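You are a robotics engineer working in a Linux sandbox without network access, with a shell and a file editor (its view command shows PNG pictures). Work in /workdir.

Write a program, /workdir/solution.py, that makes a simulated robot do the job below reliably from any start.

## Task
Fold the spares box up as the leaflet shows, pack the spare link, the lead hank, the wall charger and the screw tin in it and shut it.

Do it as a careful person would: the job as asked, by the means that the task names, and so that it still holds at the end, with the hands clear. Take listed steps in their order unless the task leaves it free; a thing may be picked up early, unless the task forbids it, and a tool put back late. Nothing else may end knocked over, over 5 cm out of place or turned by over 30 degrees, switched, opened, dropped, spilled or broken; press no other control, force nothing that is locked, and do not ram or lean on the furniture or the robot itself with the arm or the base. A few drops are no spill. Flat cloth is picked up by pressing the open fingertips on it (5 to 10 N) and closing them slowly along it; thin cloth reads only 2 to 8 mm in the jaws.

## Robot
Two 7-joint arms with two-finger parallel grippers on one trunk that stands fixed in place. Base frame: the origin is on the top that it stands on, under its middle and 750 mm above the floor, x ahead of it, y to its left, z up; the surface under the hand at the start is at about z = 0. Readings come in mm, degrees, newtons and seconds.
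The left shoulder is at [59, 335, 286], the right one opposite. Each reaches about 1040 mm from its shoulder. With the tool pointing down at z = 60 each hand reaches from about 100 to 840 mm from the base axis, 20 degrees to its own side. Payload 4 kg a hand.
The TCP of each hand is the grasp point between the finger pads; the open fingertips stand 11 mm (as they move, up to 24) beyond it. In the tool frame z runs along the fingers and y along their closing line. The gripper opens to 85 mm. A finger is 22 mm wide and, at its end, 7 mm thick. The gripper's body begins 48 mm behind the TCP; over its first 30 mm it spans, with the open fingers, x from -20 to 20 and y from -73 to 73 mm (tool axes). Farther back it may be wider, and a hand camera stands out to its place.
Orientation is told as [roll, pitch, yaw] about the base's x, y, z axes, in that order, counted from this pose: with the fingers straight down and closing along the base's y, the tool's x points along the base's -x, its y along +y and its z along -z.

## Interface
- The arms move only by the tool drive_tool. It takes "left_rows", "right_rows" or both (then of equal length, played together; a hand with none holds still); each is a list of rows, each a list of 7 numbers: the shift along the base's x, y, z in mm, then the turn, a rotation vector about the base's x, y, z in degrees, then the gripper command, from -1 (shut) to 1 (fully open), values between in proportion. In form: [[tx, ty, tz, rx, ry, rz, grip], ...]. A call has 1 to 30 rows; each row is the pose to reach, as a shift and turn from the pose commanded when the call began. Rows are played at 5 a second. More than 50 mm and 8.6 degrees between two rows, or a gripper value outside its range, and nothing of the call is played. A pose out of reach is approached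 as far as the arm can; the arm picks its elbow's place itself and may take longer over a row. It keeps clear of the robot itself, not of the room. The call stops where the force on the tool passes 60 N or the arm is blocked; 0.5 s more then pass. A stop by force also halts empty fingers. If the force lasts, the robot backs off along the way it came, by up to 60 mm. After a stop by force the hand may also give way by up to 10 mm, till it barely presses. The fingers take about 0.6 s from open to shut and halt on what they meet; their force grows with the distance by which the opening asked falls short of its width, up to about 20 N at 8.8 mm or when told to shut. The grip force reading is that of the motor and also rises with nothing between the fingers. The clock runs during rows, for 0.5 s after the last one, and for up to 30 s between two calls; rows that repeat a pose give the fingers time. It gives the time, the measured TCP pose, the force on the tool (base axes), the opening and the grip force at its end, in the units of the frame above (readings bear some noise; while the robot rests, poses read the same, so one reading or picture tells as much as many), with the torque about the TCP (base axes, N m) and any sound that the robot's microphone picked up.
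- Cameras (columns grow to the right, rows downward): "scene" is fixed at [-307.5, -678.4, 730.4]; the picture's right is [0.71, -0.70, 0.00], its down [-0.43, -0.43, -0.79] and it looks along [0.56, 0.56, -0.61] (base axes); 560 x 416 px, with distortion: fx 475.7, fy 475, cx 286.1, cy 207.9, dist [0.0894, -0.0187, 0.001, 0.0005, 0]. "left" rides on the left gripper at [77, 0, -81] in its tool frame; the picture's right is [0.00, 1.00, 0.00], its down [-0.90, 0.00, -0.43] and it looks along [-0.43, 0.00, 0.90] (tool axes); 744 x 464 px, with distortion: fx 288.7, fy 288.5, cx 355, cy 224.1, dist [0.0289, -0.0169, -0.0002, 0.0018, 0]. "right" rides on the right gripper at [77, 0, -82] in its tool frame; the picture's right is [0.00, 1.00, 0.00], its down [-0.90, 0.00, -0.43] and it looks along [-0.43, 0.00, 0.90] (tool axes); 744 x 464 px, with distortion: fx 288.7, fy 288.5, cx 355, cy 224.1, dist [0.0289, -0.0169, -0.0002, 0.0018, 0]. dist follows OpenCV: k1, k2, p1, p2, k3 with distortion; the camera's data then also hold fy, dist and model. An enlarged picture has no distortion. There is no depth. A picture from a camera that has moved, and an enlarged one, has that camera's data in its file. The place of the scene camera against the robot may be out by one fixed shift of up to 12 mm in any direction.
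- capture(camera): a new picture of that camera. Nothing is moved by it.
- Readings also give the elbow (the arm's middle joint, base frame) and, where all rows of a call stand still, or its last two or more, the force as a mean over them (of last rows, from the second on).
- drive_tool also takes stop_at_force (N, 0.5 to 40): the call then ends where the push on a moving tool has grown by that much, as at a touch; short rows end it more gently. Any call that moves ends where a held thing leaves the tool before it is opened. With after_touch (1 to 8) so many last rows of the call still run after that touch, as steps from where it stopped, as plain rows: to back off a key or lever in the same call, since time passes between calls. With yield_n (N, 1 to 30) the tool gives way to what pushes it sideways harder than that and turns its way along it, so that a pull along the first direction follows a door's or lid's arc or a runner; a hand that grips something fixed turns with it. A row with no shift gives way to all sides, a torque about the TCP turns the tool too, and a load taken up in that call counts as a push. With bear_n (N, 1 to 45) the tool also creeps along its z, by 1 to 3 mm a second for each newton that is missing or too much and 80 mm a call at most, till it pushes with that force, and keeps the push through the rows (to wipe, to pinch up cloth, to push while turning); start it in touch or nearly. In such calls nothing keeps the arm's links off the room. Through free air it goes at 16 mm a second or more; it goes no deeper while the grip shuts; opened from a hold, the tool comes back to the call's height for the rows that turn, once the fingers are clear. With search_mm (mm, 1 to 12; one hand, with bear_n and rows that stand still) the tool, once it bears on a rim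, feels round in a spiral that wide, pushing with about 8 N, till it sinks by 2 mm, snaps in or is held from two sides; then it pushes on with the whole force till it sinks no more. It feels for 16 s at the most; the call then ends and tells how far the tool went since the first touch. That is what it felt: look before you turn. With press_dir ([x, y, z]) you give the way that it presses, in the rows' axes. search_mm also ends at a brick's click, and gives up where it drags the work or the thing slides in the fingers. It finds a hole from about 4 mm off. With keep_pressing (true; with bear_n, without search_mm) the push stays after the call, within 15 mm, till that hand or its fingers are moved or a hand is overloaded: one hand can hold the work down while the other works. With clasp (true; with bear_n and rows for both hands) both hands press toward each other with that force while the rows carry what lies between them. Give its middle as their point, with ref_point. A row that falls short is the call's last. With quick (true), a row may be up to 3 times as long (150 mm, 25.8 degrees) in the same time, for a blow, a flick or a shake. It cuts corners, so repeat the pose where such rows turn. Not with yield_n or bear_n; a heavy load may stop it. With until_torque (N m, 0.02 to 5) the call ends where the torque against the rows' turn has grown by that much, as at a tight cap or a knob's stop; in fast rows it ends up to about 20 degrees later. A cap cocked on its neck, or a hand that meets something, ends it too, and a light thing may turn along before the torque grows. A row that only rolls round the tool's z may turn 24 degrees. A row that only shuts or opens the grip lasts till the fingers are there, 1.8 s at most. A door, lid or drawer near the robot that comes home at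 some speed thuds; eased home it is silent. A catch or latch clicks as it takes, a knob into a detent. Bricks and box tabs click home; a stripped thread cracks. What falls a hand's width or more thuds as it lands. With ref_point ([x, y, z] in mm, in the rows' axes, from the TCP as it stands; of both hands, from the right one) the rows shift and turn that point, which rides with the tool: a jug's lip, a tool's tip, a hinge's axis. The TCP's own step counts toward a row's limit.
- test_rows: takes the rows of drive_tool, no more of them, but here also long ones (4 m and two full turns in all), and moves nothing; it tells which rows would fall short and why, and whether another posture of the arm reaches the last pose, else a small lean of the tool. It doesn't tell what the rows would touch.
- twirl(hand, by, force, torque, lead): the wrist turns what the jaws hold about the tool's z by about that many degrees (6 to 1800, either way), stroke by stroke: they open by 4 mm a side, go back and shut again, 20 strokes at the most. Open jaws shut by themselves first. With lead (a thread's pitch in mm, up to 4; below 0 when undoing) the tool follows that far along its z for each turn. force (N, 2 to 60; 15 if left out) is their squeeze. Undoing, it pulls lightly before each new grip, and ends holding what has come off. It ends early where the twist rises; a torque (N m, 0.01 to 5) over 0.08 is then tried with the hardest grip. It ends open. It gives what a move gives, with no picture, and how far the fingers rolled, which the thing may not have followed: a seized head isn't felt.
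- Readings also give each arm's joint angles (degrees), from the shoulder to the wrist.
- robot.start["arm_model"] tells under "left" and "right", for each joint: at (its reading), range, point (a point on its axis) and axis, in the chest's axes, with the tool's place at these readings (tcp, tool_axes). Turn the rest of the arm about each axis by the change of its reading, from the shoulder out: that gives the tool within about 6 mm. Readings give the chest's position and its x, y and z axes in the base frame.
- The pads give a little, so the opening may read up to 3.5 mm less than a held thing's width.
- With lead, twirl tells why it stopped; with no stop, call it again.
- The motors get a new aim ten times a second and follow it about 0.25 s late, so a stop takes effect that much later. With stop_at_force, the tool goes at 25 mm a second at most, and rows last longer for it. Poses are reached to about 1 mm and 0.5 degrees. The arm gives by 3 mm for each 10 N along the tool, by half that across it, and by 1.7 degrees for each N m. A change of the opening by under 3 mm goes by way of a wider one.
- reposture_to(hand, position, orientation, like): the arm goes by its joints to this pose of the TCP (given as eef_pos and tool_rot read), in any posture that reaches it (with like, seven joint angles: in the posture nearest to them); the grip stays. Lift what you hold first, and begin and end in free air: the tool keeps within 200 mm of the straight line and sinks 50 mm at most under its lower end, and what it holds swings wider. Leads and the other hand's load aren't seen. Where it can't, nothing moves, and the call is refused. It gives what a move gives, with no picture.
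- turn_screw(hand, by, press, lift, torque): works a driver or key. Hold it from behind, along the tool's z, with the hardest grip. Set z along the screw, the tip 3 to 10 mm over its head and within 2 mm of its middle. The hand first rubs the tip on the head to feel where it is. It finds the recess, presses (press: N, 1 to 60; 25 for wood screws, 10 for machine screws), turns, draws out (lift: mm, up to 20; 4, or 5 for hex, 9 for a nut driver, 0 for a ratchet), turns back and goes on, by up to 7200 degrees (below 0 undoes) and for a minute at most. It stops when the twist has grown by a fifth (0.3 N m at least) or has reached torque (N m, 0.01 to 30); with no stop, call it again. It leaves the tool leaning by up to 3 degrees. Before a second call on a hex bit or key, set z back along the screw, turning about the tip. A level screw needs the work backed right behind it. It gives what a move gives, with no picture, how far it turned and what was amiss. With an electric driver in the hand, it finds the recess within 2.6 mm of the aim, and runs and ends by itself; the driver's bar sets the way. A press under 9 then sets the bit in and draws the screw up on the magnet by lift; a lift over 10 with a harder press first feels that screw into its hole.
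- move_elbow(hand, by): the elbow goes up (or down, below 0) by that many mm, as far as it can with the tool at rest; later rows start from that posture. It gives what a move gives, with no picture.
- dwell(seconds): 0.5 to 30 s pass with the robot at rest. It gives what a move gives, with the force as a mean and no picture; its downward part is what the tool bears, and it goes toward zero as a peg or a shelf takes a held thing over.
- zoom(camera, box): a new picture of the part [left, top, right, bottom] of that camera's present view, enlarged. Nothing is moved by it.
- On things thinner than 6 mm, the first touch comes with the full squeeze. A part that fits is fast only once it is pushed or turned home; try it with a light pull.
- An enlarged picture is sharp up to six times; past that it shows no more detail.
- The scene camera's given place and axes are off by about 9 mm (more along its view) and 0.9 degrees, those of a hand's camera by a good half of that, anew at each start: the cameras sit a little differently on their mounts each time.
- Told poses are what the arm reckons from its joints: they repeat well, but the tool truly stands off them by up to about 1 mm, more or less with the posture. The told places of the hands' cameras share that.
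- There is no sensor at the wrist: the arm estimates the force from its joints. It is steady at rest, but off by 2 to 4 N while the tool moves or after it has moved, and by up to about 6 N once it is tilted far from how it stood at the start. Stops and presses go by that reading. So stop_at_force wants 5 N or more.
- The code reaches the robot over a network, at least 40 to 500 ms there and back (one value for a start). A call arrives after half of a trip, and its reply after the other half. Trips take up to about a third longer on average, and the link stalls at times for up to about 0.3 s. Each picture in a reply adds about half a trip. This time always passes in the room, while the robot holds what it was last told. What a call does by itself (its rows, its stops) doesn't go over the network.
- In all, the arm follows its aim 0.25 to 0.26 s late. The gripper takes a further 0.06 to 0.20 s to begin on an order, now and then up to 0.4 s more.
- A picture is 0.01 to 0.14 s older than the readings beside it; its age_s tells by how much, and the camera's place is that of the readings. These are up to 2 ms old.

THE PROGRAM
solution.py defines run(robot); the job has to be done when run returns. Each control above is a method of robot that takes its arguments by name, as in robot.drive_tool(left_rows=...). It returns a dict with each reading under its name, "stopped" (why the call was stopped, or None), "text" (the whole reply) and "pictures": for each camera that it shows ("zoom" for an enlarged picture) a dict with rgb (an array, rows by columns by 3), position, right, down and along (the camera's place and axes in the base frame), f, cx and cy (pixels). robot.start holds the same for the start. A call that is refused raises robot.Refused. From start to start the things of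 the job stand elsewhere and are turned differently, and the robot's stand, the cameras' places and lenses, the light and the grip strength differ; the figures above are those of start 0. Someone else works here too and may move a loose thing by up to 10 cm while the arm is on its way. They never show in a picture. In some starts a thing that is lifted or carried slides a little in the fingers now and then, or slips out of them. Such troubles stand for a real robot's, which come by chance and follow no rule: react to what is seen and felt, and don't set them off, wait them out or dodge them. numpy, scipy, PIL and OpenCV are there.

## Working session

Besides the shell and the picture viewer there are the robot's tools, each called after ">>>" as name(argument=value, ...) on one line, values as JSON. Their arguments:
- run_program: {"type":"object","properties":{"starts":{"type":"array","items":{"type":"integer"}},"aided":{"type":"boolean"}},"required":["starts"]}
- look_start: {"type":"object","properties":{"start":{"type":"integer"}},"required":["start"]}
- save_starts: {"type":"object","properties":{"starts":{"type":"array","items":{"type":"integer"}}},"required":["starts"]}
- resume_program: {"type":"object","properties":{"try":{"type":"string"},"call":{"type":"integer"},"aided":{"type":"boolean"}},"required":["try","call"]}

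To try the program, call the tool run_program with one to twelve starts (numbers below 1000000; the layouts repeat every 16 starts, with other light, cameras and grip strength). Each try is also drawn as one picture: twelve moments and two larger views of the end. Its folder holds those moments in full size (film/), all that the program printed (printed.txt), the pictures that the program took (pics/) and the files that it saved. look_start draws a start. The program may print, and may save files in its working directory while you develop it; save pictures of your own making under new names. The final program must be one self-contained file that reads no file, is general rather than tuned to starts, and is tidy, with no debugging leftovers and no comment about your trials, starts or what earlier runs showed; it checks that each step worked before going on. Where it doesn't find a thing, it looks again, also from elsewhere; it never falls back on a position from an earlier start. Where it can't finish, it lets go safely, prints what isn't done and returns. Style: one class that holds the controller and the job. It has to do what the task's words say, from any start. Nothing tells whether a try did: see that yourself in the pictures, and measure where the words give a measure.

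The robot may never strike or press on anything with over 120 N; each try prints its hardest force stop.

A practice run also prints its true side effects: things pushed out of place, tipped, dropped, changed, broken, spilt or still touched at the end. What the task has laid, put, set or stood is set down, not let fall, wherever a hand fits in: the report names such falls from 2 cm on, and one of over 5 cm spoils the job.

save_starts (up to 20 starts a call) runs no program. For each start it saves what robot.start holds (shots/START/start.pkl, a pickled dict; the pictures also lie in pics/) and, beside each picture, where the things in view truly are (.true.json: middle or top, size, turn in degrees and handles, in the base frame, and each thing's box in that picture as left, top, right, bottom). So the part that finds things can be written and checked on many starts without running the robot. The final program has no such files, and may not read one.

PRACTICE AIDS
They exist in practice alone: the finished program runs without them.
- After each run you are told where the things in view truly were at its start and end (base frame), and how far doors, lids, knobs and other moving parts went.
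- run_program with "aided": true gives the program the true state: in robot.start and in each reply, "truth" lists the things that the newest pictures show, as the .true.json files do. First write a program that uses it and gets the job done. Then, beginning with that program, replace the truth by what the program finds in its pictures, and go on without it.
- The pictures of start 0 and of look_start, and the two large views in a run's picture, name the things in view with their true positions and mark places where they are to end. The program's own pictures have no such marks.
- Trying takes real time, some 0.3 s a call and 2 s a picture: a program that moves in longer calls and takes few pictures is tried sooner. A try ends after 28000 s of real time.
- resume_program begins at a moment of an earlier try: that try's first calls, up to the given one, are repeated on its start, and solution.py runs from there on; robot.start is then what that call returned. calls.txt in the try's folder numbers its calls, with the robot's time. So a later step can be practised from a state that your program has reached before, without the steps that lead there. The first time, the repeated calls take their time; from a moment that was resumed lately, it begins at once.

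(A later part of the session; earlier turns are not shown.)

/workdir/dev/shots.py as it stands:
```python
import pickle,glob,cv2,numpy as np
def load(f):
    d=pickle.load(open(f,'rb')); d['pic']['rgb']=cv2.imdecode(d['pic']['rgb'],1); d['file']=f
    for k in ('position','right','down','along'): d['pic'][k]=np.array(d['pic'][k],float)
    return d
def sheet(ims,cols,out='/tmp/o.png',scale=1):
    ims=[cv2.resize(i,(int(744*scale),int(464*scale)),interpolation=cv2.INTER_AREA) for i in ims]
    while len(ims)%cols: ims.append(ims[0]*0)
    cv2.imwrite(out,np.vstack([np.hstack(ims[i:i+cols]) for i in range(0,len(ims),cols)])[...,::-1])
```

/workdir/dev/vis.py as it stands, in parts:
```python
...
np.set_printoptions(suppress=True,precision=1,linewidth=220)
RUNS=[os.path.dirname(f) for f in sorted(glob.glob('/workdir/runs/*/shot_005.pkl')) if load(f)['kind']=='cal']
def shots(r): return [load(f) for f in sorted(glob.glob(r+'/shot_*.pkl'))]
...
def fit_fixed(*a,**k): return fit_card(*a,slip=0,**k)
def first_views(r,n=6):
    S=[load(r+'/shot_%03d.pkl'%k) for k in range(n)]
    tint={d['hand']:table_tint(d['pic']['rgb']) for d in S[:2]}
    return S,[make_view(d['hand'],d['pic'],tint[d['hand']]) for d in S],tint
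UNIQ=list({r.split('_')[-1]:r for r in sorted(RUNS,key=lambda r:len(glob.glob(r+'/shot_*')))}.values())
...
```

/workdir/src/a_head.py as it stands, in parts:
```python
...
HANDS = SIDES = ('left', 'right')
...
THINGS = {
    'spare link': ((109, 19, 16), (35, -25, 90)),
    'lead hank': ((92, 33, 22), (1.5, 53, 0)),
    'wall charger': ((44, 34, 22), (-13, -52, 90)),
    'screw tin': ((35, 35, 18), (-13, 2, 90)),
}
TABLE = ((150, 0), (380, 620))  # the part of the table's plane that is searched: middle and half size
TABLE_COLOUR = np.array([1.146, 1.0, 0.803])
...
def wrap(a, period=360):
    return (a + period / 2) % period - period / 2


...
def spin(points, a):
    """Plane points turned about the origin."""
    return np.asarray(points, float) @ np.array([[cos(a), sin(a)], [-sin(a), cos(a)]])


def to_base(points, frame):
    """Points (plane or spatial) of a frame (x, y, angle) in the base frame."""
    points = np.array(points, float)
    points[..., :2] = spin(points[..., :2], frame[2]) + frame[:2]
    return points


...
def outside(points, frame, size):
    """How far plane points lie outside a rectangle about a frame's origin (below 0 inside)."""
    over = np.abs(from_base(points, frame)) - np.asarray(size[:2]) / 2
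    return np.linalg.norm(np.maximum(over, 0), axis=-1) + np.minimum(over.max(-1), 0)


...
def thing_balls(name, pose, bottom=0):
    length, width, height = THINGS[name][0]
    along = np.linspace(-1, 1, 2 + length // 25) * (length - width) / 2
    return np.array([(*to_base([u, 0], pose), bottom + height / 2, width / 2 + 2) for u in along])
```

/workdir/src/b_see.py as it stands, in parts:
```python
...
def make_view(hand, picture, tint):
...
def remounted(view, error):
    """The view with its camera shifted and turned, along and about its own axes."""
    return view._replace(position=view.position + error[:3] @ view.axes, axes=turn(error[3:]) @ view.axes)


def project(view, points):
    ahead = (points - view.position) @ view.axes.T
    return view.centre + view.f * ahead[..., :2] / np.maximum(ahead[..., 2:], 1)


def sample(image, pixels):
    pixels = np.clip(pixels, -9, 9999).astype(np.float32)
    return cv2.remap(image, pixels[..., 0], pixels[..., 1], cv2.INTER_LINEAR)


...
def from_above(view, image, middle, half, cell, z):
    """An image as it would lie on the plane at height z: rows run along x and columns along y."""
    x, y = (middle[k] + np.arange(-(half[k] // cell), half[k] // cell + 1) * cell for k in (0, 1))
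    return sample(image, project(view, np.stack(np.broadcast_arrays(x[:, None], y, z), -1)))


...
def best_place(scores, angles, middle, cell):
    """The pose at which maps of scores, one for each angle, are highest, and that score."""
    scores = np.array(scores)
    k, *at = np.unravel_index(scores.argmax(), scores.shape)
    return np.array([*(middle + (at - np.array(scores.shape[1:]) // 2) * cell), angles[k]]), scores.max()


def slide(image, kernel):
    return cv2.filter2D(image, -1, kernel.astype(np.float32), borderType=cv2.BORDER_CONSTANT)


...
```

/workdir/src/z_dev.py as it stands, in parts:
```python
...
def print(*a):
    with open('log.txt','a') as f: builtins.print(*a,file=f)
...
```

View /tmp/o.png

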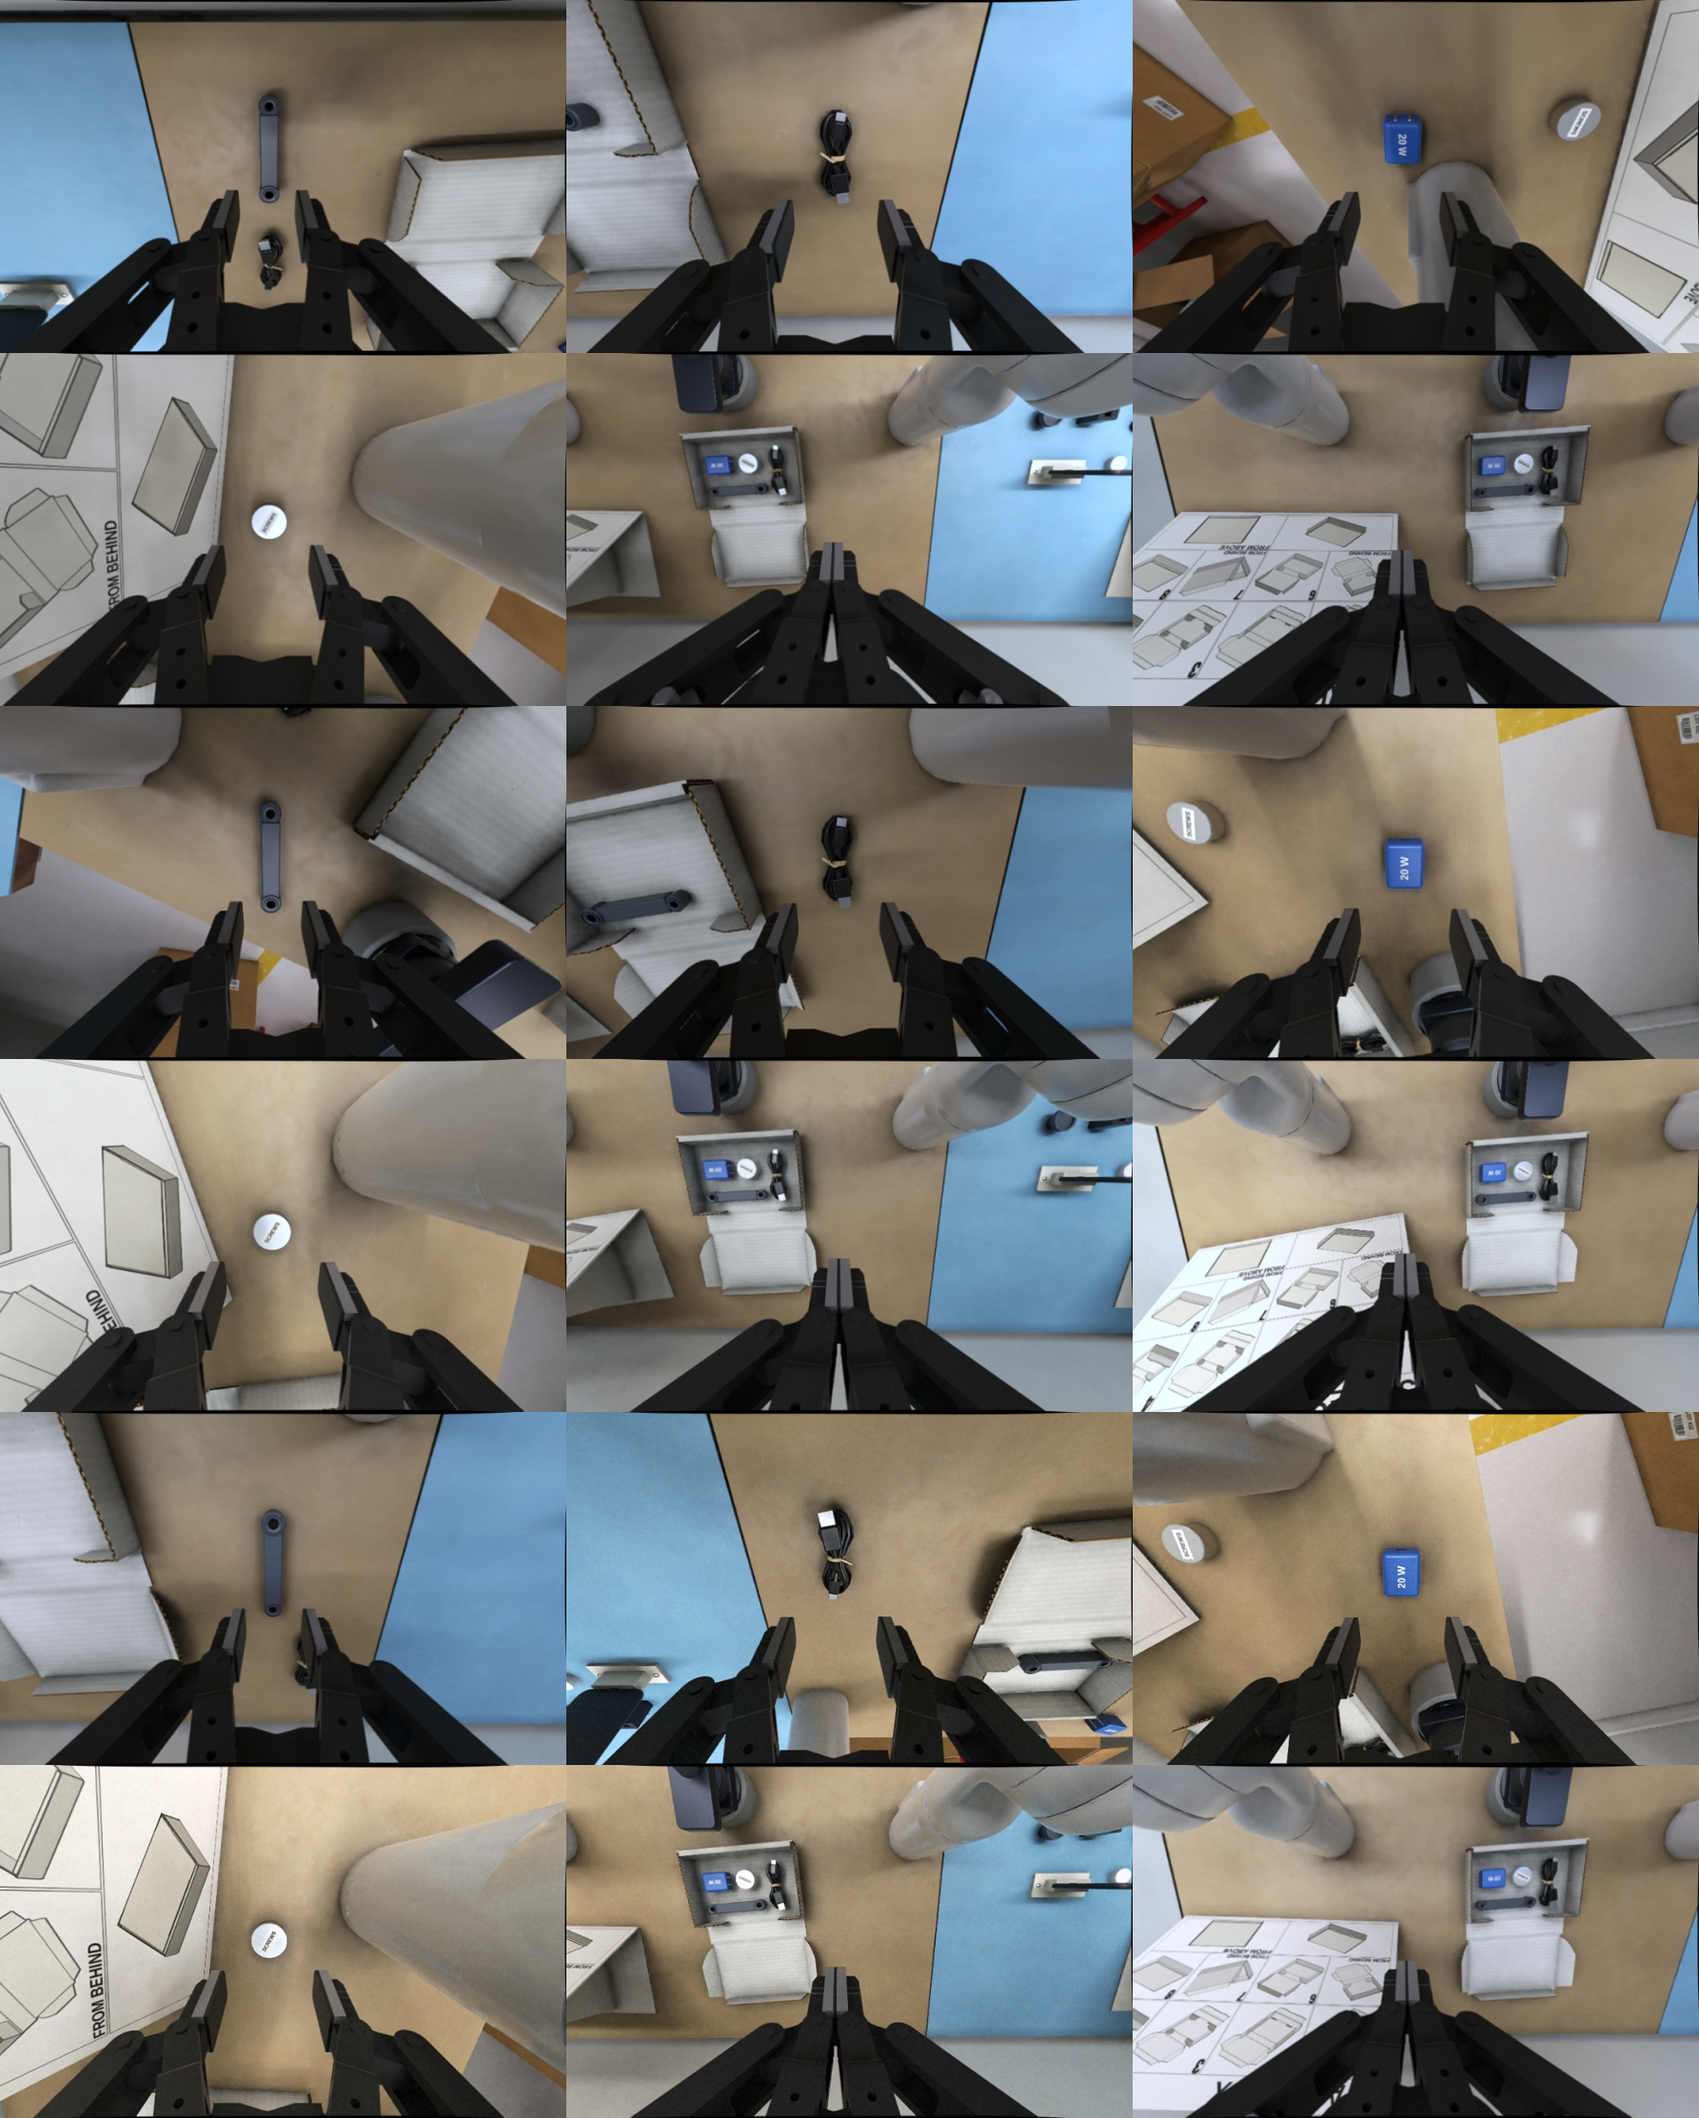

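```bash
cd /workdir; cat > /tmp/col.py <<'E'
exec(open('/workdir/dev/vis.py').read())
import matplotlib; matplotlib.use('Agg')
E
python3 -c "import matplotlib" ; cat > /tmp/col.py <<'E'
exec(open('/workdir/dev/vis.py').read())
D={n:[] for n in THINGS}; tiles={n:[] for n in THINGS}
for r in UNIQ:
    S=shots(r); _,V,t=first_views(r,2)
    for i,d in enumerate(S):
        if d['kind'] not in('home','things'): continue
        v=make_view(d['hand'],d['pic'],t[d['hand']]); level=np.median(v.rgb[...,1][v.brown>.9])
        for n,p in d['things'].items():
            if n not in d['now']: continue
            (L,W,H),_=THINGS[n]; inb=outside(p,d['box'],(133,193))<0
            g=np.stack(np.meshgrid(np.linspace(-.35,.35,9)*L,np.linspace(-.3,.3,5)*W),-1)
            px=project(v,np.insert(to_base(g,p),2,H+3*inb,axis=2))
            if (px<0).any() or (px>[743,463]).any(): continue
            c=np.median(sample(v.rgb,px).reshape(-1,3),0); D[n].append((c[1]/level,c[2]/c[0],c[1]/c[2],level,inb))
            if i<2 or i>=max(k for k,x in enumerate(S) if x['kind']=='things' or k<2)-1:
                tiles[n].append(np.clip(from_above(v,v.rgb,p[:2],(70,70),1.25,H/2),0,255).astype(np.uint8))
np.set_printoptions(precision=2)
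for n in D:
    A=np.array(D[n])
    for b in (0,1): print(n,b,(A[:,4]==b).sum(),np.percentile(A[A[:,4]==b,:4],[0,3,50,97,100],axis=0).T)
rows=[]
for n in tiles:
    T=tiles[n][:56]; T+=[T[0]*0]*(56-len(T)); rows+=[np.hstack(T[k:k+14]) for k in range(0,56,14)]
cv2.imwrite('/tmp/o.png',np.vstack(rows)[...,::-1])
E
python3 /tmp/col.py
```

```text
spare link 0 58 [[  0.27   0.41   0.74   0.96   0.99]
 [  0.68   0.8    1.17   1.39   1.43]
 [  0.78   0.81   0.89   1.18   1.25]
 [ 78.    96.81 124.   178.58 184.  ]]
spare link 1 114 [[  0.56   0.57   0.67   0.81   0.82]
 [  0.97   1.09   1.28   1.41   1.44]
 [  0.79   0.8    0.85   0.93   1.03]
 [ 75.    95.07 121.   180.05 186.  ]]
lead hank 0 83 [[  0.19   0.19   0.3    0.99   1.03]
 [  0.66   0.69   0.92   1.13   1.17]
 [  0.88   0.93   1.04   1.26   1.33]
 [ 75.    94.06 122.   179.08 184.  ]]
lead hank 1 84 [[  0.22   0.27   0.47   0.9    1.  ]
 [  0.86   0.91   1.05   1.17   1.19]
 [  0.87   0.88   0.98   1.07   1.12]
 [ 81.    96.37 121.   178.08 186.  ]]
wall charger 0 117 [[  0.68   0.71   0.91   1.17   1.22]
 [  1.4    1.51   2.38   3.28   3.35]
 [  0.5    0.51   0.59   0.77   0.8 ]
 [ 75.    94.28 122.   179.04 186.  ]]
wall charger 1 54 [[  0.72   0.73   0.9    1.02   1.04]
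 [  1.85   1.96   2.52   3.4    3.57]
 [  0.5    0.51   0.58   0.66   0.69]
 [ 87.    97.67 121.   177.28 184.  ]]
screw tin 0 145 [[  0.94   1.02   1.51   2.13   2.16]
 [  0.69   0.77   1.09   1.24   1.27]
 [  0.87   0.88   0.95   1.18   1.26]
 [ 75.    92.52 121.   179.36 186.  ]]
screw tin 1 26 [[  1.19   1.21   1.62   2.     2.05]
 [  1.     1.01   1.12   1.19   1.19]
 [  0.88   0.89   0.93   0.99   0.99]
 [ 90.    99.75 121.   176.   182.  ]]Traceback (most recent call last):
  File "<string>", line 1, in <module>
    import matplotlib
ModuleNotFoundError: No module named 'matplotlib'
```

View /tmp/o.png

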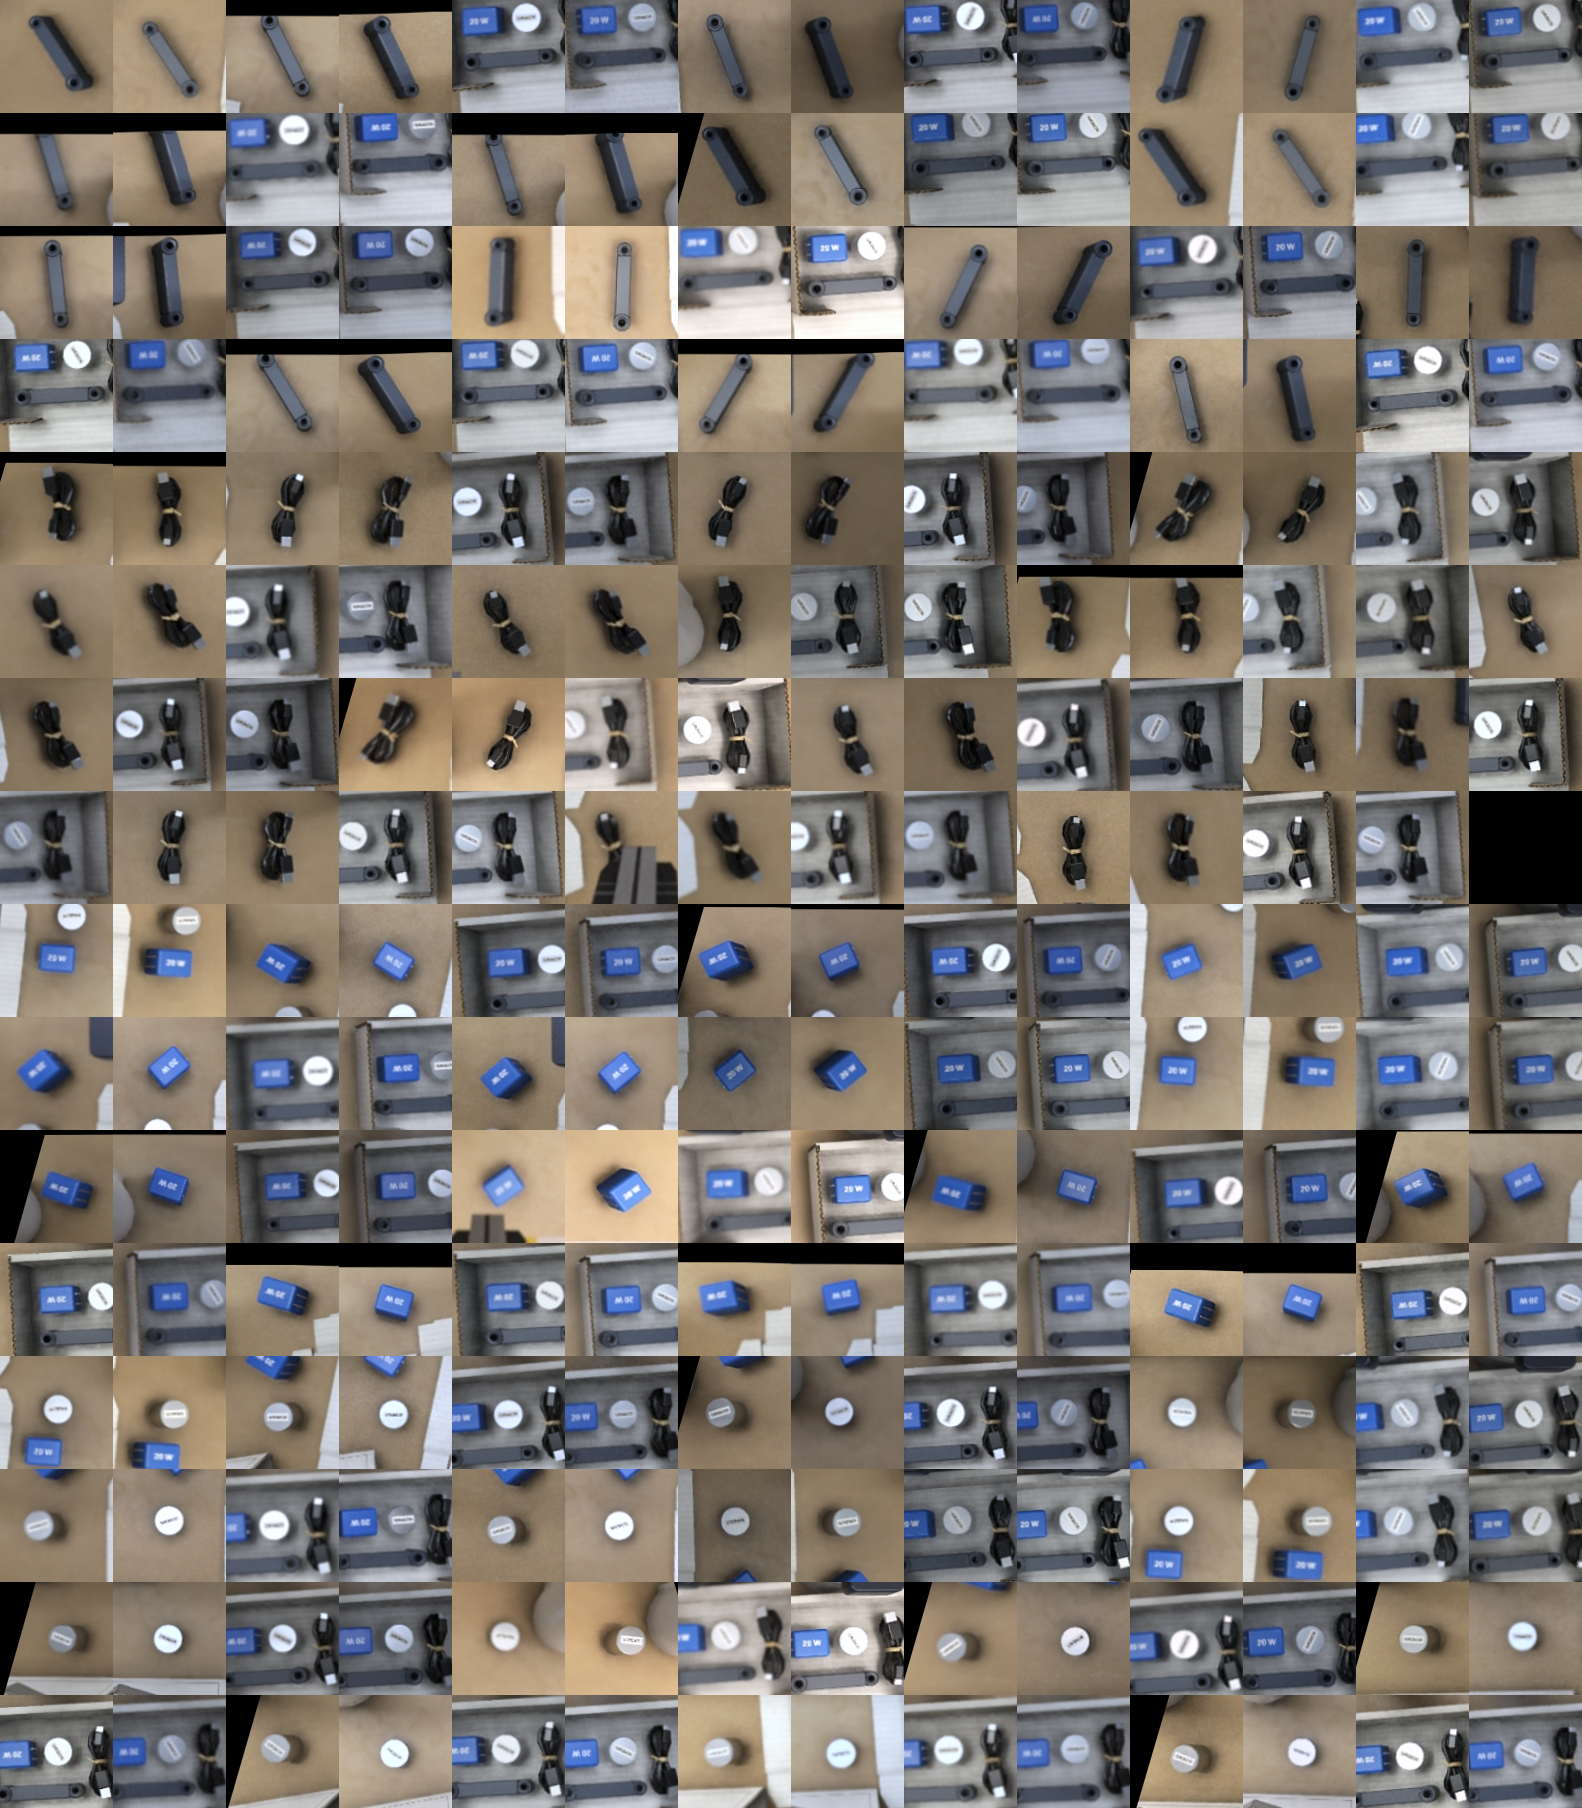

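```bash
cd /workdir; python3 - <<'E'
import re
p='src/b_see.py'; s=open(p).read()
s+='''

def cells(middle, half, cell):
    """The points of a map from above."""
    return np.stack(np.meshgrid(*[m + np.arange(-(h // cell), h // cell + 1) * cell for m, h in zip(middle, half)], indexing='ij'), -1)


def thing_maps(view, name, points):
    """Maps from above of how much the view has the thing's colour, and of edges like those round it.

    An edge that faces the camera lies at the thing's foot, any other at its top."""
    look, cell = LOOKS[name], points[1, 0, 0] - points[0, 0, 0]
    level = np.median(view.rgb[::4, ::4, 1][view.brown[::4, ::4] > 0.9])
    edges = 0
    for z, facing in zip(look.heights, (1, -1)):
        pixels = project(view, np.insert(points, 2, z, axis=2))
        across, down = np.moveaxis(pixels - view.centre, -1, 0) / view.f
        free = (down < np.where(np.abs(across) < 0.4, 0.05, 0.26)) & (sample(view.rgb.max(2), pixels) > 0)   # of the fingers
        rgb = cv2.GaussianBlur(sample(view.rgb, pixels), (0, 0), max(0.6, 1.2 / cell)) + 4
        slope = np.stack(np.gradient(np.log(rgb) @ look.against, cell), -1)
        slope /= np.linalg.norm(slope, axis=-1, keepdims=True) + 0.02
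        edges += slope * (free & (facing * (slope * (view.position[:2] - points)).sum(-1) > 0))[..., None]
    colour = np.interp(rgb[..., 2] / rgb[..., 0], look.blue, (0, 1, 1, 0)) * np.interp(rgb[..., 1] / level, look.light, (0, 1, 1, 0))
    return np.float32([free * colour, edges[..., 0], edges[..., 1]])


def match_thing(views, name, middle, half, cell, angles, taken=()):
    """The pose at which the views show a thing best, away from the balls that are taken, and how well."""
    points, look = cells(middle, half, cell), LOOKS[name]
    maps = [thing_maps(view, name, points) for view in views]
    free = np.all([np.ones(points.shape[:2]), *[np.linalg.norm(points - ball[:2], axis=-1) > ball[3] for ball in taken]], axis=0)
    scores = []
    for angle in angles:
        away = outside(cells((0, 0), [look.size[0] / 2 + 9] * 2, cell), (0, 0, angle), np.subtract(look.size, 2 * look.radius)) - look.radius
        core, rim = away < -2, np.exp(-(away / max(cell, 1.5)) ** 2)
        kernels = [core / core.sum(), *np.gradient(away, cell) * rim / rim.sum()]
        found = [np.sqrt(np.maximum(colour, 0)) * np.maximum(along_x + along_y, 0) for colour, along_x, along_y in
                 ([slide(*pair) for pair in zip(images, kernels)] for images in maps)]
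        scores.append(free * np.linalg.norm(np.reshape(found, (len(views), -1)), 4, axis=0).reshape(free.shape))
    return best_place(scores, angles, np.array(middle), cell)


def seek_thing(views, name, middle, half, taken=()):
    """A thing's pose within an area, and how well it shows there."""
    turns = THINGS[name][0][0] != THINGS[name][0][1]
    pose, _ = match_thing(views, name, middle, half, 3, range(0, 180, 8) if turns else [0], taken)
    return match_thing(views, name, pose[:2], (70, 70), 1, pose[2] + np.arange(-6, 7, 2) if turns else [0], taken)
'''
open(p,'w').write(s)
p='src/a_head.py'; s=open(p).read()
s=s.replace('''TABLE = ((150''','''# How they look from above: size and corner radius of the outline, the heights at which it shows toward
# the camera and away from it, the colours in which the ground outshines them, and the ranges of their
# blue over red and of their green over the table's.
Look = namedtuple('Look', 'size radius heights against blue light')
LOOKS = {
    'spare link': Look((109, 18), 9, (1, 16), (1, 0, 0), (0.85, 1, 1.5, 1.8), (0.25, 0.5, 1, 1.3)),
    'lead hank': Look((84, 28), 14, (5, 16), (1, 0, 0), (0.5, 0.7, 1.3, 1.6), (0, 0.1, 0.4, 0.7)),
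    'wall charger': Look((44, 34), 4, (2, 21), (1, 0, -0.5), (1.4, 1.9, 8, 9), (0.2, 0.4, 1.5, 1.8)),
    'screw tin': Look((35, 35), 17.5, (18, 18), (0, 0, -1), (0.8, 0.95, 1.25, 1.45), (0.8, 1.1, 8, 9)),
}
TABLE = ((150''')
open(p,'w').write(s)
E
cat > dev/evalthing.py <<'E'
exec(open('/workdir/dev/vis.py').read())
cv2.setNumThreads(1)
AREA=((180,0),(330,450))
def one(r):
    out=[]; S=shots(r); _,V,tint=first_views(r)
    e={h:fit_fixed(V[k:k+2],S[0]['box'],flat,(16,12,8,5,3,3),shift=5)[2][h] for h,k in zip(HANDS,(2,4))}
    mk=lambda x:remounted(make_view(x['hand'],x['pic'],tint[x['hand']]),e[x['hand']])
    for i,d in enumerate(S):
        if d['kind'] in('home','things') and d['hand']=='right':
            W=[mk(x) for x in S[i-1:i+1]]; names=[n for n in THINGS if n in d['now']|S[i-1]['now']]; area=lambda n:AREA
            if 'few' in sys.argv and 2<i<len(S)-1 and S[i+1]['kind']!='check' and i%3: continue
        elif d['kind'].startswith('thing '): W=[mk(d)]; names=[d['kind'][6:]]; area=lambda n:(d['aim'][d['hand']][:2],(110,110))
        else: continue
        for n in names:
            if n not in d['things']: continue
            t=time.process_time(); p,s=seek_thing(W,n,*area(n)); t=time.process_time()-t; T=d['things'][n]
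            dp=[*spin(p[:2]-T[:2],-T[2]),wrap(p[2]-T[2],180)*(n!='screw tin')]
            b=thing_balls(n,T); b[:,3]+=14
            p2,s2=seek_thing(W,n,*area(n),np.vstack([b]+[thing_balls(o,q) for o,q in d['things'].items() if o!=n]))
            out.append((r[14:],i,n,len(W),bool(outside(T,d['box'],(133,193))<0),s,dp,s2,p2,t))
    return out
if __name__=='__main__':
    import multiprocessing as mp
    np.set_printoptions(precision=2)
    R=[r for r in (UNIQ if 'uniq' in sys.argv else RUNS) if 'uniq' in sys.argv or any(a in r for a in sys.argv[1:])]
    with mp.Pool(2) as p: O=sum(p.map(one,R,1),[])
    pickle.dump(O,open('/tmp/things.pkl','wb'))
    for n in THINGS:
        for k,inb in((2,False),(2,True),(1,False)):
            A=[o for o in O if o[2:5]==(n,k,inb)]
            if not A: continue
            G=[o for o in A if np.hypot(*o[6][:2])<9]; D=np.array([o[6] for o in G])
            print(n,k,inb,len(G),'/',len(A),'s',np.percentile([o[5] for o in G],[0,10,50]),'false',np.percentile([o[7] for o in A],[50,90,100]),'err',D.mean(0),D.std(0),np.abs(D).max(0),'t %.2f'%np.mean([o[9] for o in A]))
            for o in A:
                if np.hypot(*o[6][:2])>=9 or o[5]<o[7]+.1: print('     ',o[0],o[1],'%.2f'%o[5],np.array(o[6]),'%.2f'%o[7],o[8])
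E
time OMP_NUM_THREADS=1 python3 dev/evalthing.py uniq few
```

```text
spare link 2 False 21 / 28 s [0.5  0.51 0.55] false [0.43 0.68 0.74] err [ 1.12 -1.79  0.19] [1.57 2.59 1.01] [3.83 5.96 2.  ] t 0.96
      067_start4 1 0.54 [-0.39 -5.37  0.  ] 0.47 [ 44 -33  88]
      067_start4 63 0.69 [  -4.26 -202.64   68.  ] 0.69 [101 -14  94]
      066_start0 57 0.72 [ -52.86 -190.72   73.  ] 0.72 [102 -12  94]
      066_start1 1 0.50 [ 2.58 -1.83  1.  ] 0.47 [ 302 -119  140]
      066_start1 60 0.74 [ 61.93 -98.41  75.  ] 0.74 [ 97 141  92]
      066_start6 81 0.66 [-274. -281.  -86.] 0.66 [101 -10  94]
      074_start31 60 0.68 [-199. -311.  -86.] 0.68 [101 -11  94]
      074_start28 1 0.53 [-0.03  1.   -2.  ] 0.44 [44 35 92]
      074_start28 60 0.65 [ -39.94 -231.54  -84.  ] 0.65 [102 -10  94]
      074_start24 1 0.53 [0.53 0.85 0.  ] 0.43 [ 43 -33  88]
      074_start24 57 0.66 [ -23.83 -198.54   62.  ] 0.66 [101 -12  94]
      074_start21 63 0.59 [3.1  0.63 0.  ] 0.57 [95 85 92]
      074_start29 63 0.54 [-1. -5.  0.] 0.63 [101 -13  94]
spare link 2 True 26 / 26 s [0.85 0.87 0.9 ] false [0.61 0.67 0.71] err [-1.47  0.41  0.19] [1.6  0.71 0.73] [3.98 2.2  1.  ] t 0.97
spare link 1 False 17 / 17 s [0.23 0.26 0.35] false [0.12 0.31 0.38] err [ 0.65 -0.31  0.35] [3.69 2.56 1.57] [8.05 6.   4.  ] t 0.17
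      067_start4 64 0.23 [8.05 0.53 0.  ] 0.18 [ 82. 202.  24.]
      066_start0 58 0.40 [ 7.39  2.52 -1.  ] 0.38 [141. 127.   4.]
      066_start1 61 0.35 [-2.87  0.88  1.  ] 0.29 [-97. 297.  90.]
      066_start6 32 0.27 [-1.31 -2.88  2.  ] 0.27 [ 21.  43. 170.]
      074_start29 11 0.35 [-0.35  3.14  4.  ] 0.26 [ 21.  45. 180.]
lead hank 2 False 26 / 29 s [0.61 0.65 0.69] false [0.47 0.49 0.51] err [-1.48 -2.26  1.81] [1.71 1.59 1.92] [5.53 6.24 6.  ] t 0.78
      066_start6 81 0.69 [ -1. -12.   0.] 0.44 [  9 -71  -4]
      074_start21 63 0.66 [-3. -9. -6.] 0.44 [138 130   4]
      074_start29 63 0.46 [-196. -172.    4.] 0.46 [154 128   4]
lead hank 2 True 25 / 25 s [0.55 0.57 0.59] false [0.45 0.49 0.53] err [-0.71 -1.12  2.64] [1.08 1.26 2.22] [2.26 4.89 6.  ] t 0.79
      067_start4 78 0.58 [-1.14 -1.93  4.  ] 0.50 [ 295 -257  134]
      066_start0 77 0.55 [-2.13 -1.86  4.  ] 0.46 [154 131   4]
      074_start18 69 0.58 [ 1.   -0.07  0.  ] 0.49 [11 73  2]
      074_start18 79 0.58 [ 1.   -0.07  2.  ] 0.48 [11 73  2]
      074_start24 72 0.56 [-1.1  -1.94  5.  ] 0.50 [ 279 -232  134]
      074_start24 77 0.57 [-1.05 -0.95  5.  ] 0.53 [ 279 -233  132]
lead hank 1 False 14 / 17 s [0.4  0.46 0.53] false [0.26 0.38 0.46] err [ 0.79 -0.02  0.57] [5.02 2.08 2.53] [7.75 4.   6.  ] t 0.16
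      067_start4 69 0.46 [7.02 0.85 1.  ] 0.37 [134. 123.   4.]
      066_start0 63 0.40 [7.75 2.21 5.  ] 0.35 [141. 130.   4.]
      067_start3 63 0.47 [8.58 3.37 6.  ] 0.14 [  -4. -222.   52.]
      074_start18 65 0.45 [9.26 2.06 5.  ] 0.13 [  -3. -221.   54.]
      074_start28 11 0.53 [-2.78  3.2   0.  ] 0.46 [164.  62.   0.]
      074_start28 66 0.51 [9.02 0.84 3.  ] 0.33 [330. 157.   4.]
wall charger 2 False 32 / 32 s [0.77 0.83 0.92] false [0.23 0.27 0.3 ] err [-2.05  1.13  0.12] [1.09 1.41 1.71] [5.   3.46 4.  ] t 0.77
wall charger 2 True 22 / 22 s [0.84 0.85 0.88] false [0.23 0.27 0.29] err [ 0.58 -0.17 -0.36] [0.49 0.63 0.88] [1.05 1.07 2.  ] t 0.78
wall charger 1 False 20 / 20 s [0.26 0.53 0.78] false [0.06 0.09 0.11] err [ 0.5  -0.85 -0.3 ] [ 2.58  3.12 27.06] [ 7.18  6.   88.  ] t 0.15
screw tin 2 False 41 / 41 s [1.   1.   1.03] false [0.49 0.54 0.58] err [-0.81 -0.33  0.  ] [0.54 0.59 0.  ] [1.99 1.37 0.  ] t 0.18
screw tin 2 True 13 / 13 s [0.88 0.9  0.97] false [0.49 0.54 0.55] err [ 0.46 -0.21  0.  ] [0.76 0.57 0.  ] [2.06 1.05 0.  ] t 0.18
screw tin 1 False 15 / 15 s [0.45 0.52 0.86] false [0.34 0.36 0.4 ] err [0.18 0.19 0.  ] [1.38 1.06 0.  ] [3.47 2.75 0.  ] t 0.07
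real	3m17.678s
user	5m33.268s
sys	0m1.213s
```

```bash
cd /workdir; cat > /tmp/dbg.py <<'E'
exec(open('/workdir/dev/vis.py').read())
rows=[]
for r,i,n in (('067_start4',0,'spare link'),('067_start4',1,'spare link'),('067_start4',64,'spare link'),('067_start4',69,'lead hank'),('066_start6',80,'lead hank'),('066_start6',81,'lead hank'),('074_start29',62,'lead hank'),('074_start29',63,'lead hank'),('074_start29',62,'spare link')):
    r='/workdir/runs/'+r; S=shots(r); _,V,tint=first_views(r); d=S[i]
    e={h:fit_fixed(V[k:k+2],S[0]['box'],flat,(16,12,8,5,3,3),shift=5)[2][h] for h,k in zip(HANDS,(2,4))}
    v=remounted(make_view(d['hand'],d['pic'],tint[d['hand']]),e[d['hand']]); T=d['things'][n]
    P=cells(T[:2],(90,90),1); m=thing_maps(v,n,P); rgb=np.clip(from_above(v,v.rgb,T[:2],(90,90),1,LOOKS[n].heights[1]),0,255)
    ims=[rgb]+[np.repeat(x[...,None],3,2) for x in (m[0]*255,m[1]*127+128,m[2]*127+128)]
    aw=outside(P,T,np.subtract(LOOKS[n].size,2*LOOKS[n].radius))-LOOKS[n].radius
    for im in ims: im[np.abs(aw)<.5]=(255,0,0)
    rows.append(np.vstack(ims).astype(np.uint8))
cv2.imwrite('/tmp/o.png',np.hstack(rows)[...,::-1])
E
python3 /tmp/dbg.py
```

```text
(no output)
```

View /tmp/o.png

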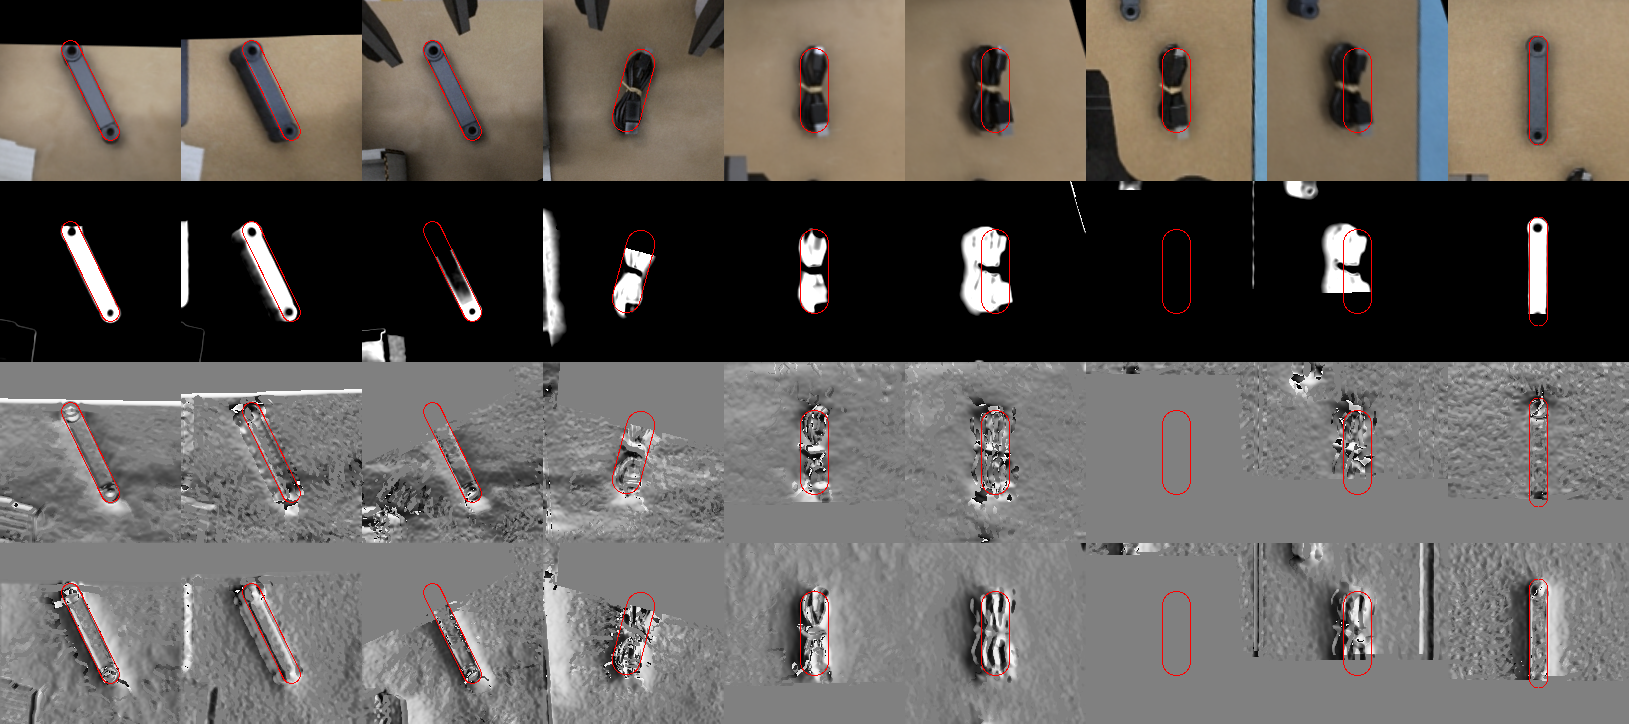

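```bash
cd /workdir; python3 - <<'E'
p='src/b_see.py'; s=open(p).read()
a=s.index('def thing_maps'); b=s.index('def seek_thing')
s=s[:a]+'''def thing_maps(view, name, points):
    """Maps from above of how much the view has the thing's colour, and of edges like those round it.

    An edge that faces the camera lies at the thing's foot, any other at its top."""
    look, cell = LOOKS[name], points[1, 0, 0] - points[0, 0, 0]
    level = np.median(view.rgb[::4, ::4, 1][view.brown[::4, ::4] > 0.9])
    edges = 0
    for z, facing in zip(look.heights, (1, -1)):
        rgb = cv2.GaussianBlur(sample(view.rgb, project(view, np.insert(points, 2, z, axis=2))), (0, 0), max(0.6, 1.2 / cell)) + 1
        slope = np.stack(np.gradient(np.log(rgb + 0.15 * level) @ look.against, cell), -1)
        steep = np.linalg.norm(slope, axis=-1, keepdims=True)
        edges += slope * steep / (steep ** 2 + look.faint ** 2) * (facing * (slope * (view.position[:2] - points)).sum(-1, keepdims=True) > 0)
    colour = np.interp(rgb[..., 2] / rgb[..., 0], look.blue, (0, 1, 1, 0)) * np.interp(rgb[..., 1] / level, look.light, (0, 1, 1, 0))
    return np.float32([colour, edges[..., 0], edges[..., 1]]) * cv2.erode(np.uint8(rgb.max(2) > 2), np.ones((5, 5)))


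def match_thing(views, name, middle, half, cell, angles, taken=()):
    """The pose at which the views show a thing best, away from the balls that are taken, and how well."""
    points, look = cells(middle, half, cell), LOOKS[name]
    maps = [thing_maps(view, name, points) for view in views]
    free = np.all([np.ones(points.shape[:2]), *[np.linalg.norm(points - ball[:2], axis=-1) > ball[3] for ball in taken]], axis=0)
    patch, scores = cells((0, 0), [look.size[0] / 2 + 9] * 2, cell), []
    for angle in angles:
        away = outside(patch, (0, 0, angle), np.subtract(look.size, 2 * look.radius)) - look.radius
        core, rim = away < -2, np.exp(-(away / max(cell, 1.5)) ** 2)
        spots = sum(np.exp(-(np.linalg.norm(patch - spin((u, 0), angle), axis=-1) / 2.5) ** 2) for u in look.spots)
        kernels = [core / core.sum() - 0.5 * spots / max(np.sum(spots), 1e-6), *np.gradient(away, cell) * rim / rim.sum()]
        found = [np.maximum(colour, 0) * np.maximum(along_x + along_y, 0) for colour, along_x, along_y in
                 ([slide(*pair) for pair in zip(images, kernels)] for images in maps)]
        scores.append(free * np.linalg.norm(found, axis=0))
    return best_place(scores, angles, np.array(middle), cell)


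'''+s[b:]
open(p,'w').write(s)
p='src/a_head.py'; s=open(p).read()
a=s.index("Look = namedtuple"); b=s.index("TABLE = ((150")
s=s[:a]+'''Look = namedtuple('Look', 'size radius spots heights against faint blue light')
LOOKS = {
    'spare link': Look((109, 18), 9, (-45, 45), (1, 16), (2.5, 0, -1.5), 0.04, (0.85, 1, 1.5, 1.8), (0.3, 0.55, 1.2, 1.5)),
    'lead hank': Look((84, 28), 14, (0,), (4, 19), (1, 0, 0), 0.04, (0.5, 0.7, 1.3, 1.6), (0, 0.1, 0.4, 0.7)),
    'wall charger': Look((44, 34), 4, (), (2, 21), (1, 0, -0.7), 0.03, (1.3, 1.7, 8, 9), (0.2, 0.4, 1.6, 2)),
    'screw tin': Look((35, 35), 17.5, (), (18, 18), (0, 0, -1), 0.02, (0.8, 0.95, 1.25, 1.45), (0.8, 1.1, 8, 9)),
}
'''+s[b:]
open(p,'w').write(s)
E
sed -i "s/if 'few' in sys.argv and .*/if 'few' in sys.argv and 2<i<len(S)-1 and S[i+1]['kind']!='check' and i%4: continue/" dev/evalthing.py
time OMP_NUM_THREADS=1 python3 dev/evalthing.py uniq few
```

```text
spare link 2 False 18 / 18 s [0.69 0.77 0.9 ] false [0.24 0.31 0.38] err [ 0.09 -0.58  0.11] [1.15 0.9  0.57] [2.73 2.2  1.  ] t 0.76
spare link 2 True 24 / 24 s [0.94 0.95 0.99] false [0.3  0.36 0.38] err [-0.03  0.22  0.  ] [0.73 0.59 0.76] [1.05 1.07 1.  ] t 0.76
spare link 1 False 17 / 17 s [0.59 0.69 0.79] false [0.11 0.16 0.24] err [-0.07 -0.5  -0.12] [1.47 1.72 0.47] [3.79 4.15 1.  ] t 0.12
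lead hank 2 False 22 / 22 s [0.51 0.53 0.58] false [0.39 0.41 0.42] err [-1.74 -2.14  0.59] [1.69 1.44 2.04] [6.24 5.1  6.  ] t 0.56
lead hank 2 True 20 / 20 s [0.39 0.4  0.42] false [0.4  0.41 0.41] err [-0.72 -1.21  3.05] [0.63 1.38 1.6 ] [2.2  3.99 5.  ] t 0.55
      067_start4 83 0.44 [-0.07 -1.    4.  ] 0.38 [ 382 -226  172]
      066_start0 72 0.44 [-1.07 -0.93  4.  ] 0.36 [ 359 -171    4]
      066_start0 77 0.40 [-1.07 -0.93  4.  ] 0.38 [369 213   4]
      067_start3 72 0.42 [0.09 1.   1.  ] 0.40 [367 213   6]
      067_start3 77 0.41 [0. 0. 1.] 0.38 [368 211   4]
      066_start1 80 0.48 [0. 0. 1.] 0.41 [401 222   4]
      067_start10 84 0.45 [-1.1  -1.94  3.  ] 0.40 [370 236  10]
      067_start10 94 0.43 [-0.21 -3.99  1.  ] 0.40 [367 235  10]
      066_start14 72 0.44 [0.07 1.   0.  ] 0.39 [372 206   4]
      066_start14 82 0.46 [0.07 1.   2.  ] 0.40 [371 204   2]
      066_start6 96 0.42 [-2.2  -2.85  4.  ] 0.39 [ 368 -230  172]
      066_start6 101 0.42 [-1.21 -2.92  4.  ] 0.39 [ 369 -230  170]
      074_start18 79 0.40 [0. 0. 2.] 0.39 [ 384 -151    8]
      074_start31 80 0.40 [-1.07 -0.93  4.  ] 0.41 [390 168 176]
      074_start28 80 0.43 [-1.05 -0.95  5.  ] 0.41 [ 378 -153    8]
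      074_start28 85 0.43 [-1.1  -1.94  5.  ] 0.40 [ 377 -152    8]
      074_start24 72 0.39 [-1.1  -1.94  5.  ] 0.40 [376 235  10]
      074_start24 77 0.41 [-1.1  -1.94  5.  ] 0.40 [376 234  10]
      074_start21 87 0.42 [-1.21 -2.92  2.  ] 0.41 [372 204   2]
      074_start29 83 0.42 [-1.14 -1.93  4.  ] 0.37 [378 222   6]
lead hank 1 False 17 / 17 s [0.33 0.33 0.46] false [0.15 0.3  0.34] err [-0.04 -0.15  0.12] [1.62 1.8  0.96] [2.28 3.67 2.  ] t 0.10
      066_start0 63 0.34 [1.84 0.78 1.  ] 0.34 [109. 190.   2.]
wall charger 2 False 24 / 24 s [1.15 1.16 1.23] false [0.42 0.54 0.59] err [-1.07  0.58 -0.17] [0.62 1.06 0.9 ] [2.24 2.79 2.  ] t 0.54
wall charger 2 True 18 / 18 s [1.08 1.09 1.14] false [0.43 0.56 0.6 ] err [ 0.16 -0.12 -0.39] [0.59 0.67 0.95] [1.05 1.07 2.  ] t 0.55
wall charger 1 False 20 / 20 s [0.74 0.83 0.89] false [0.01 0.04 0.05] err [-0.14 -0.76  0.1 ] [1.35 2.81 0.89] [2.95 6.   2.  ] t 0.08
screw tin 2 False 29 / 29 s [1.24 1.28 1.36] false [0.54 0.64 0.66] err [-0.87 -0.46  0.  ] [0.5  0.63 0.  ] [1.88 2.17 0.  ] t 0.07
screw tin 2 True 13 / 13 s [1.04 1.22 1.29] false [0.52 0.64 0.66] err [ 0.38 -0.21  0.  ] [0.75 0.56 0.  ] [2.06 1.   0.  ] t 0.07
screw tin 1 False 15 / 15 s [0.88 0.92 0.95] false [0.37 0.43 0.47] err [-0.02  0.15  0.  ] [1.32 1.05 0.  ] [3.47 2.75 0.  ] t 0.01
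real	1m46.871s
user	3m14.572s
sys	0m1.196s
```

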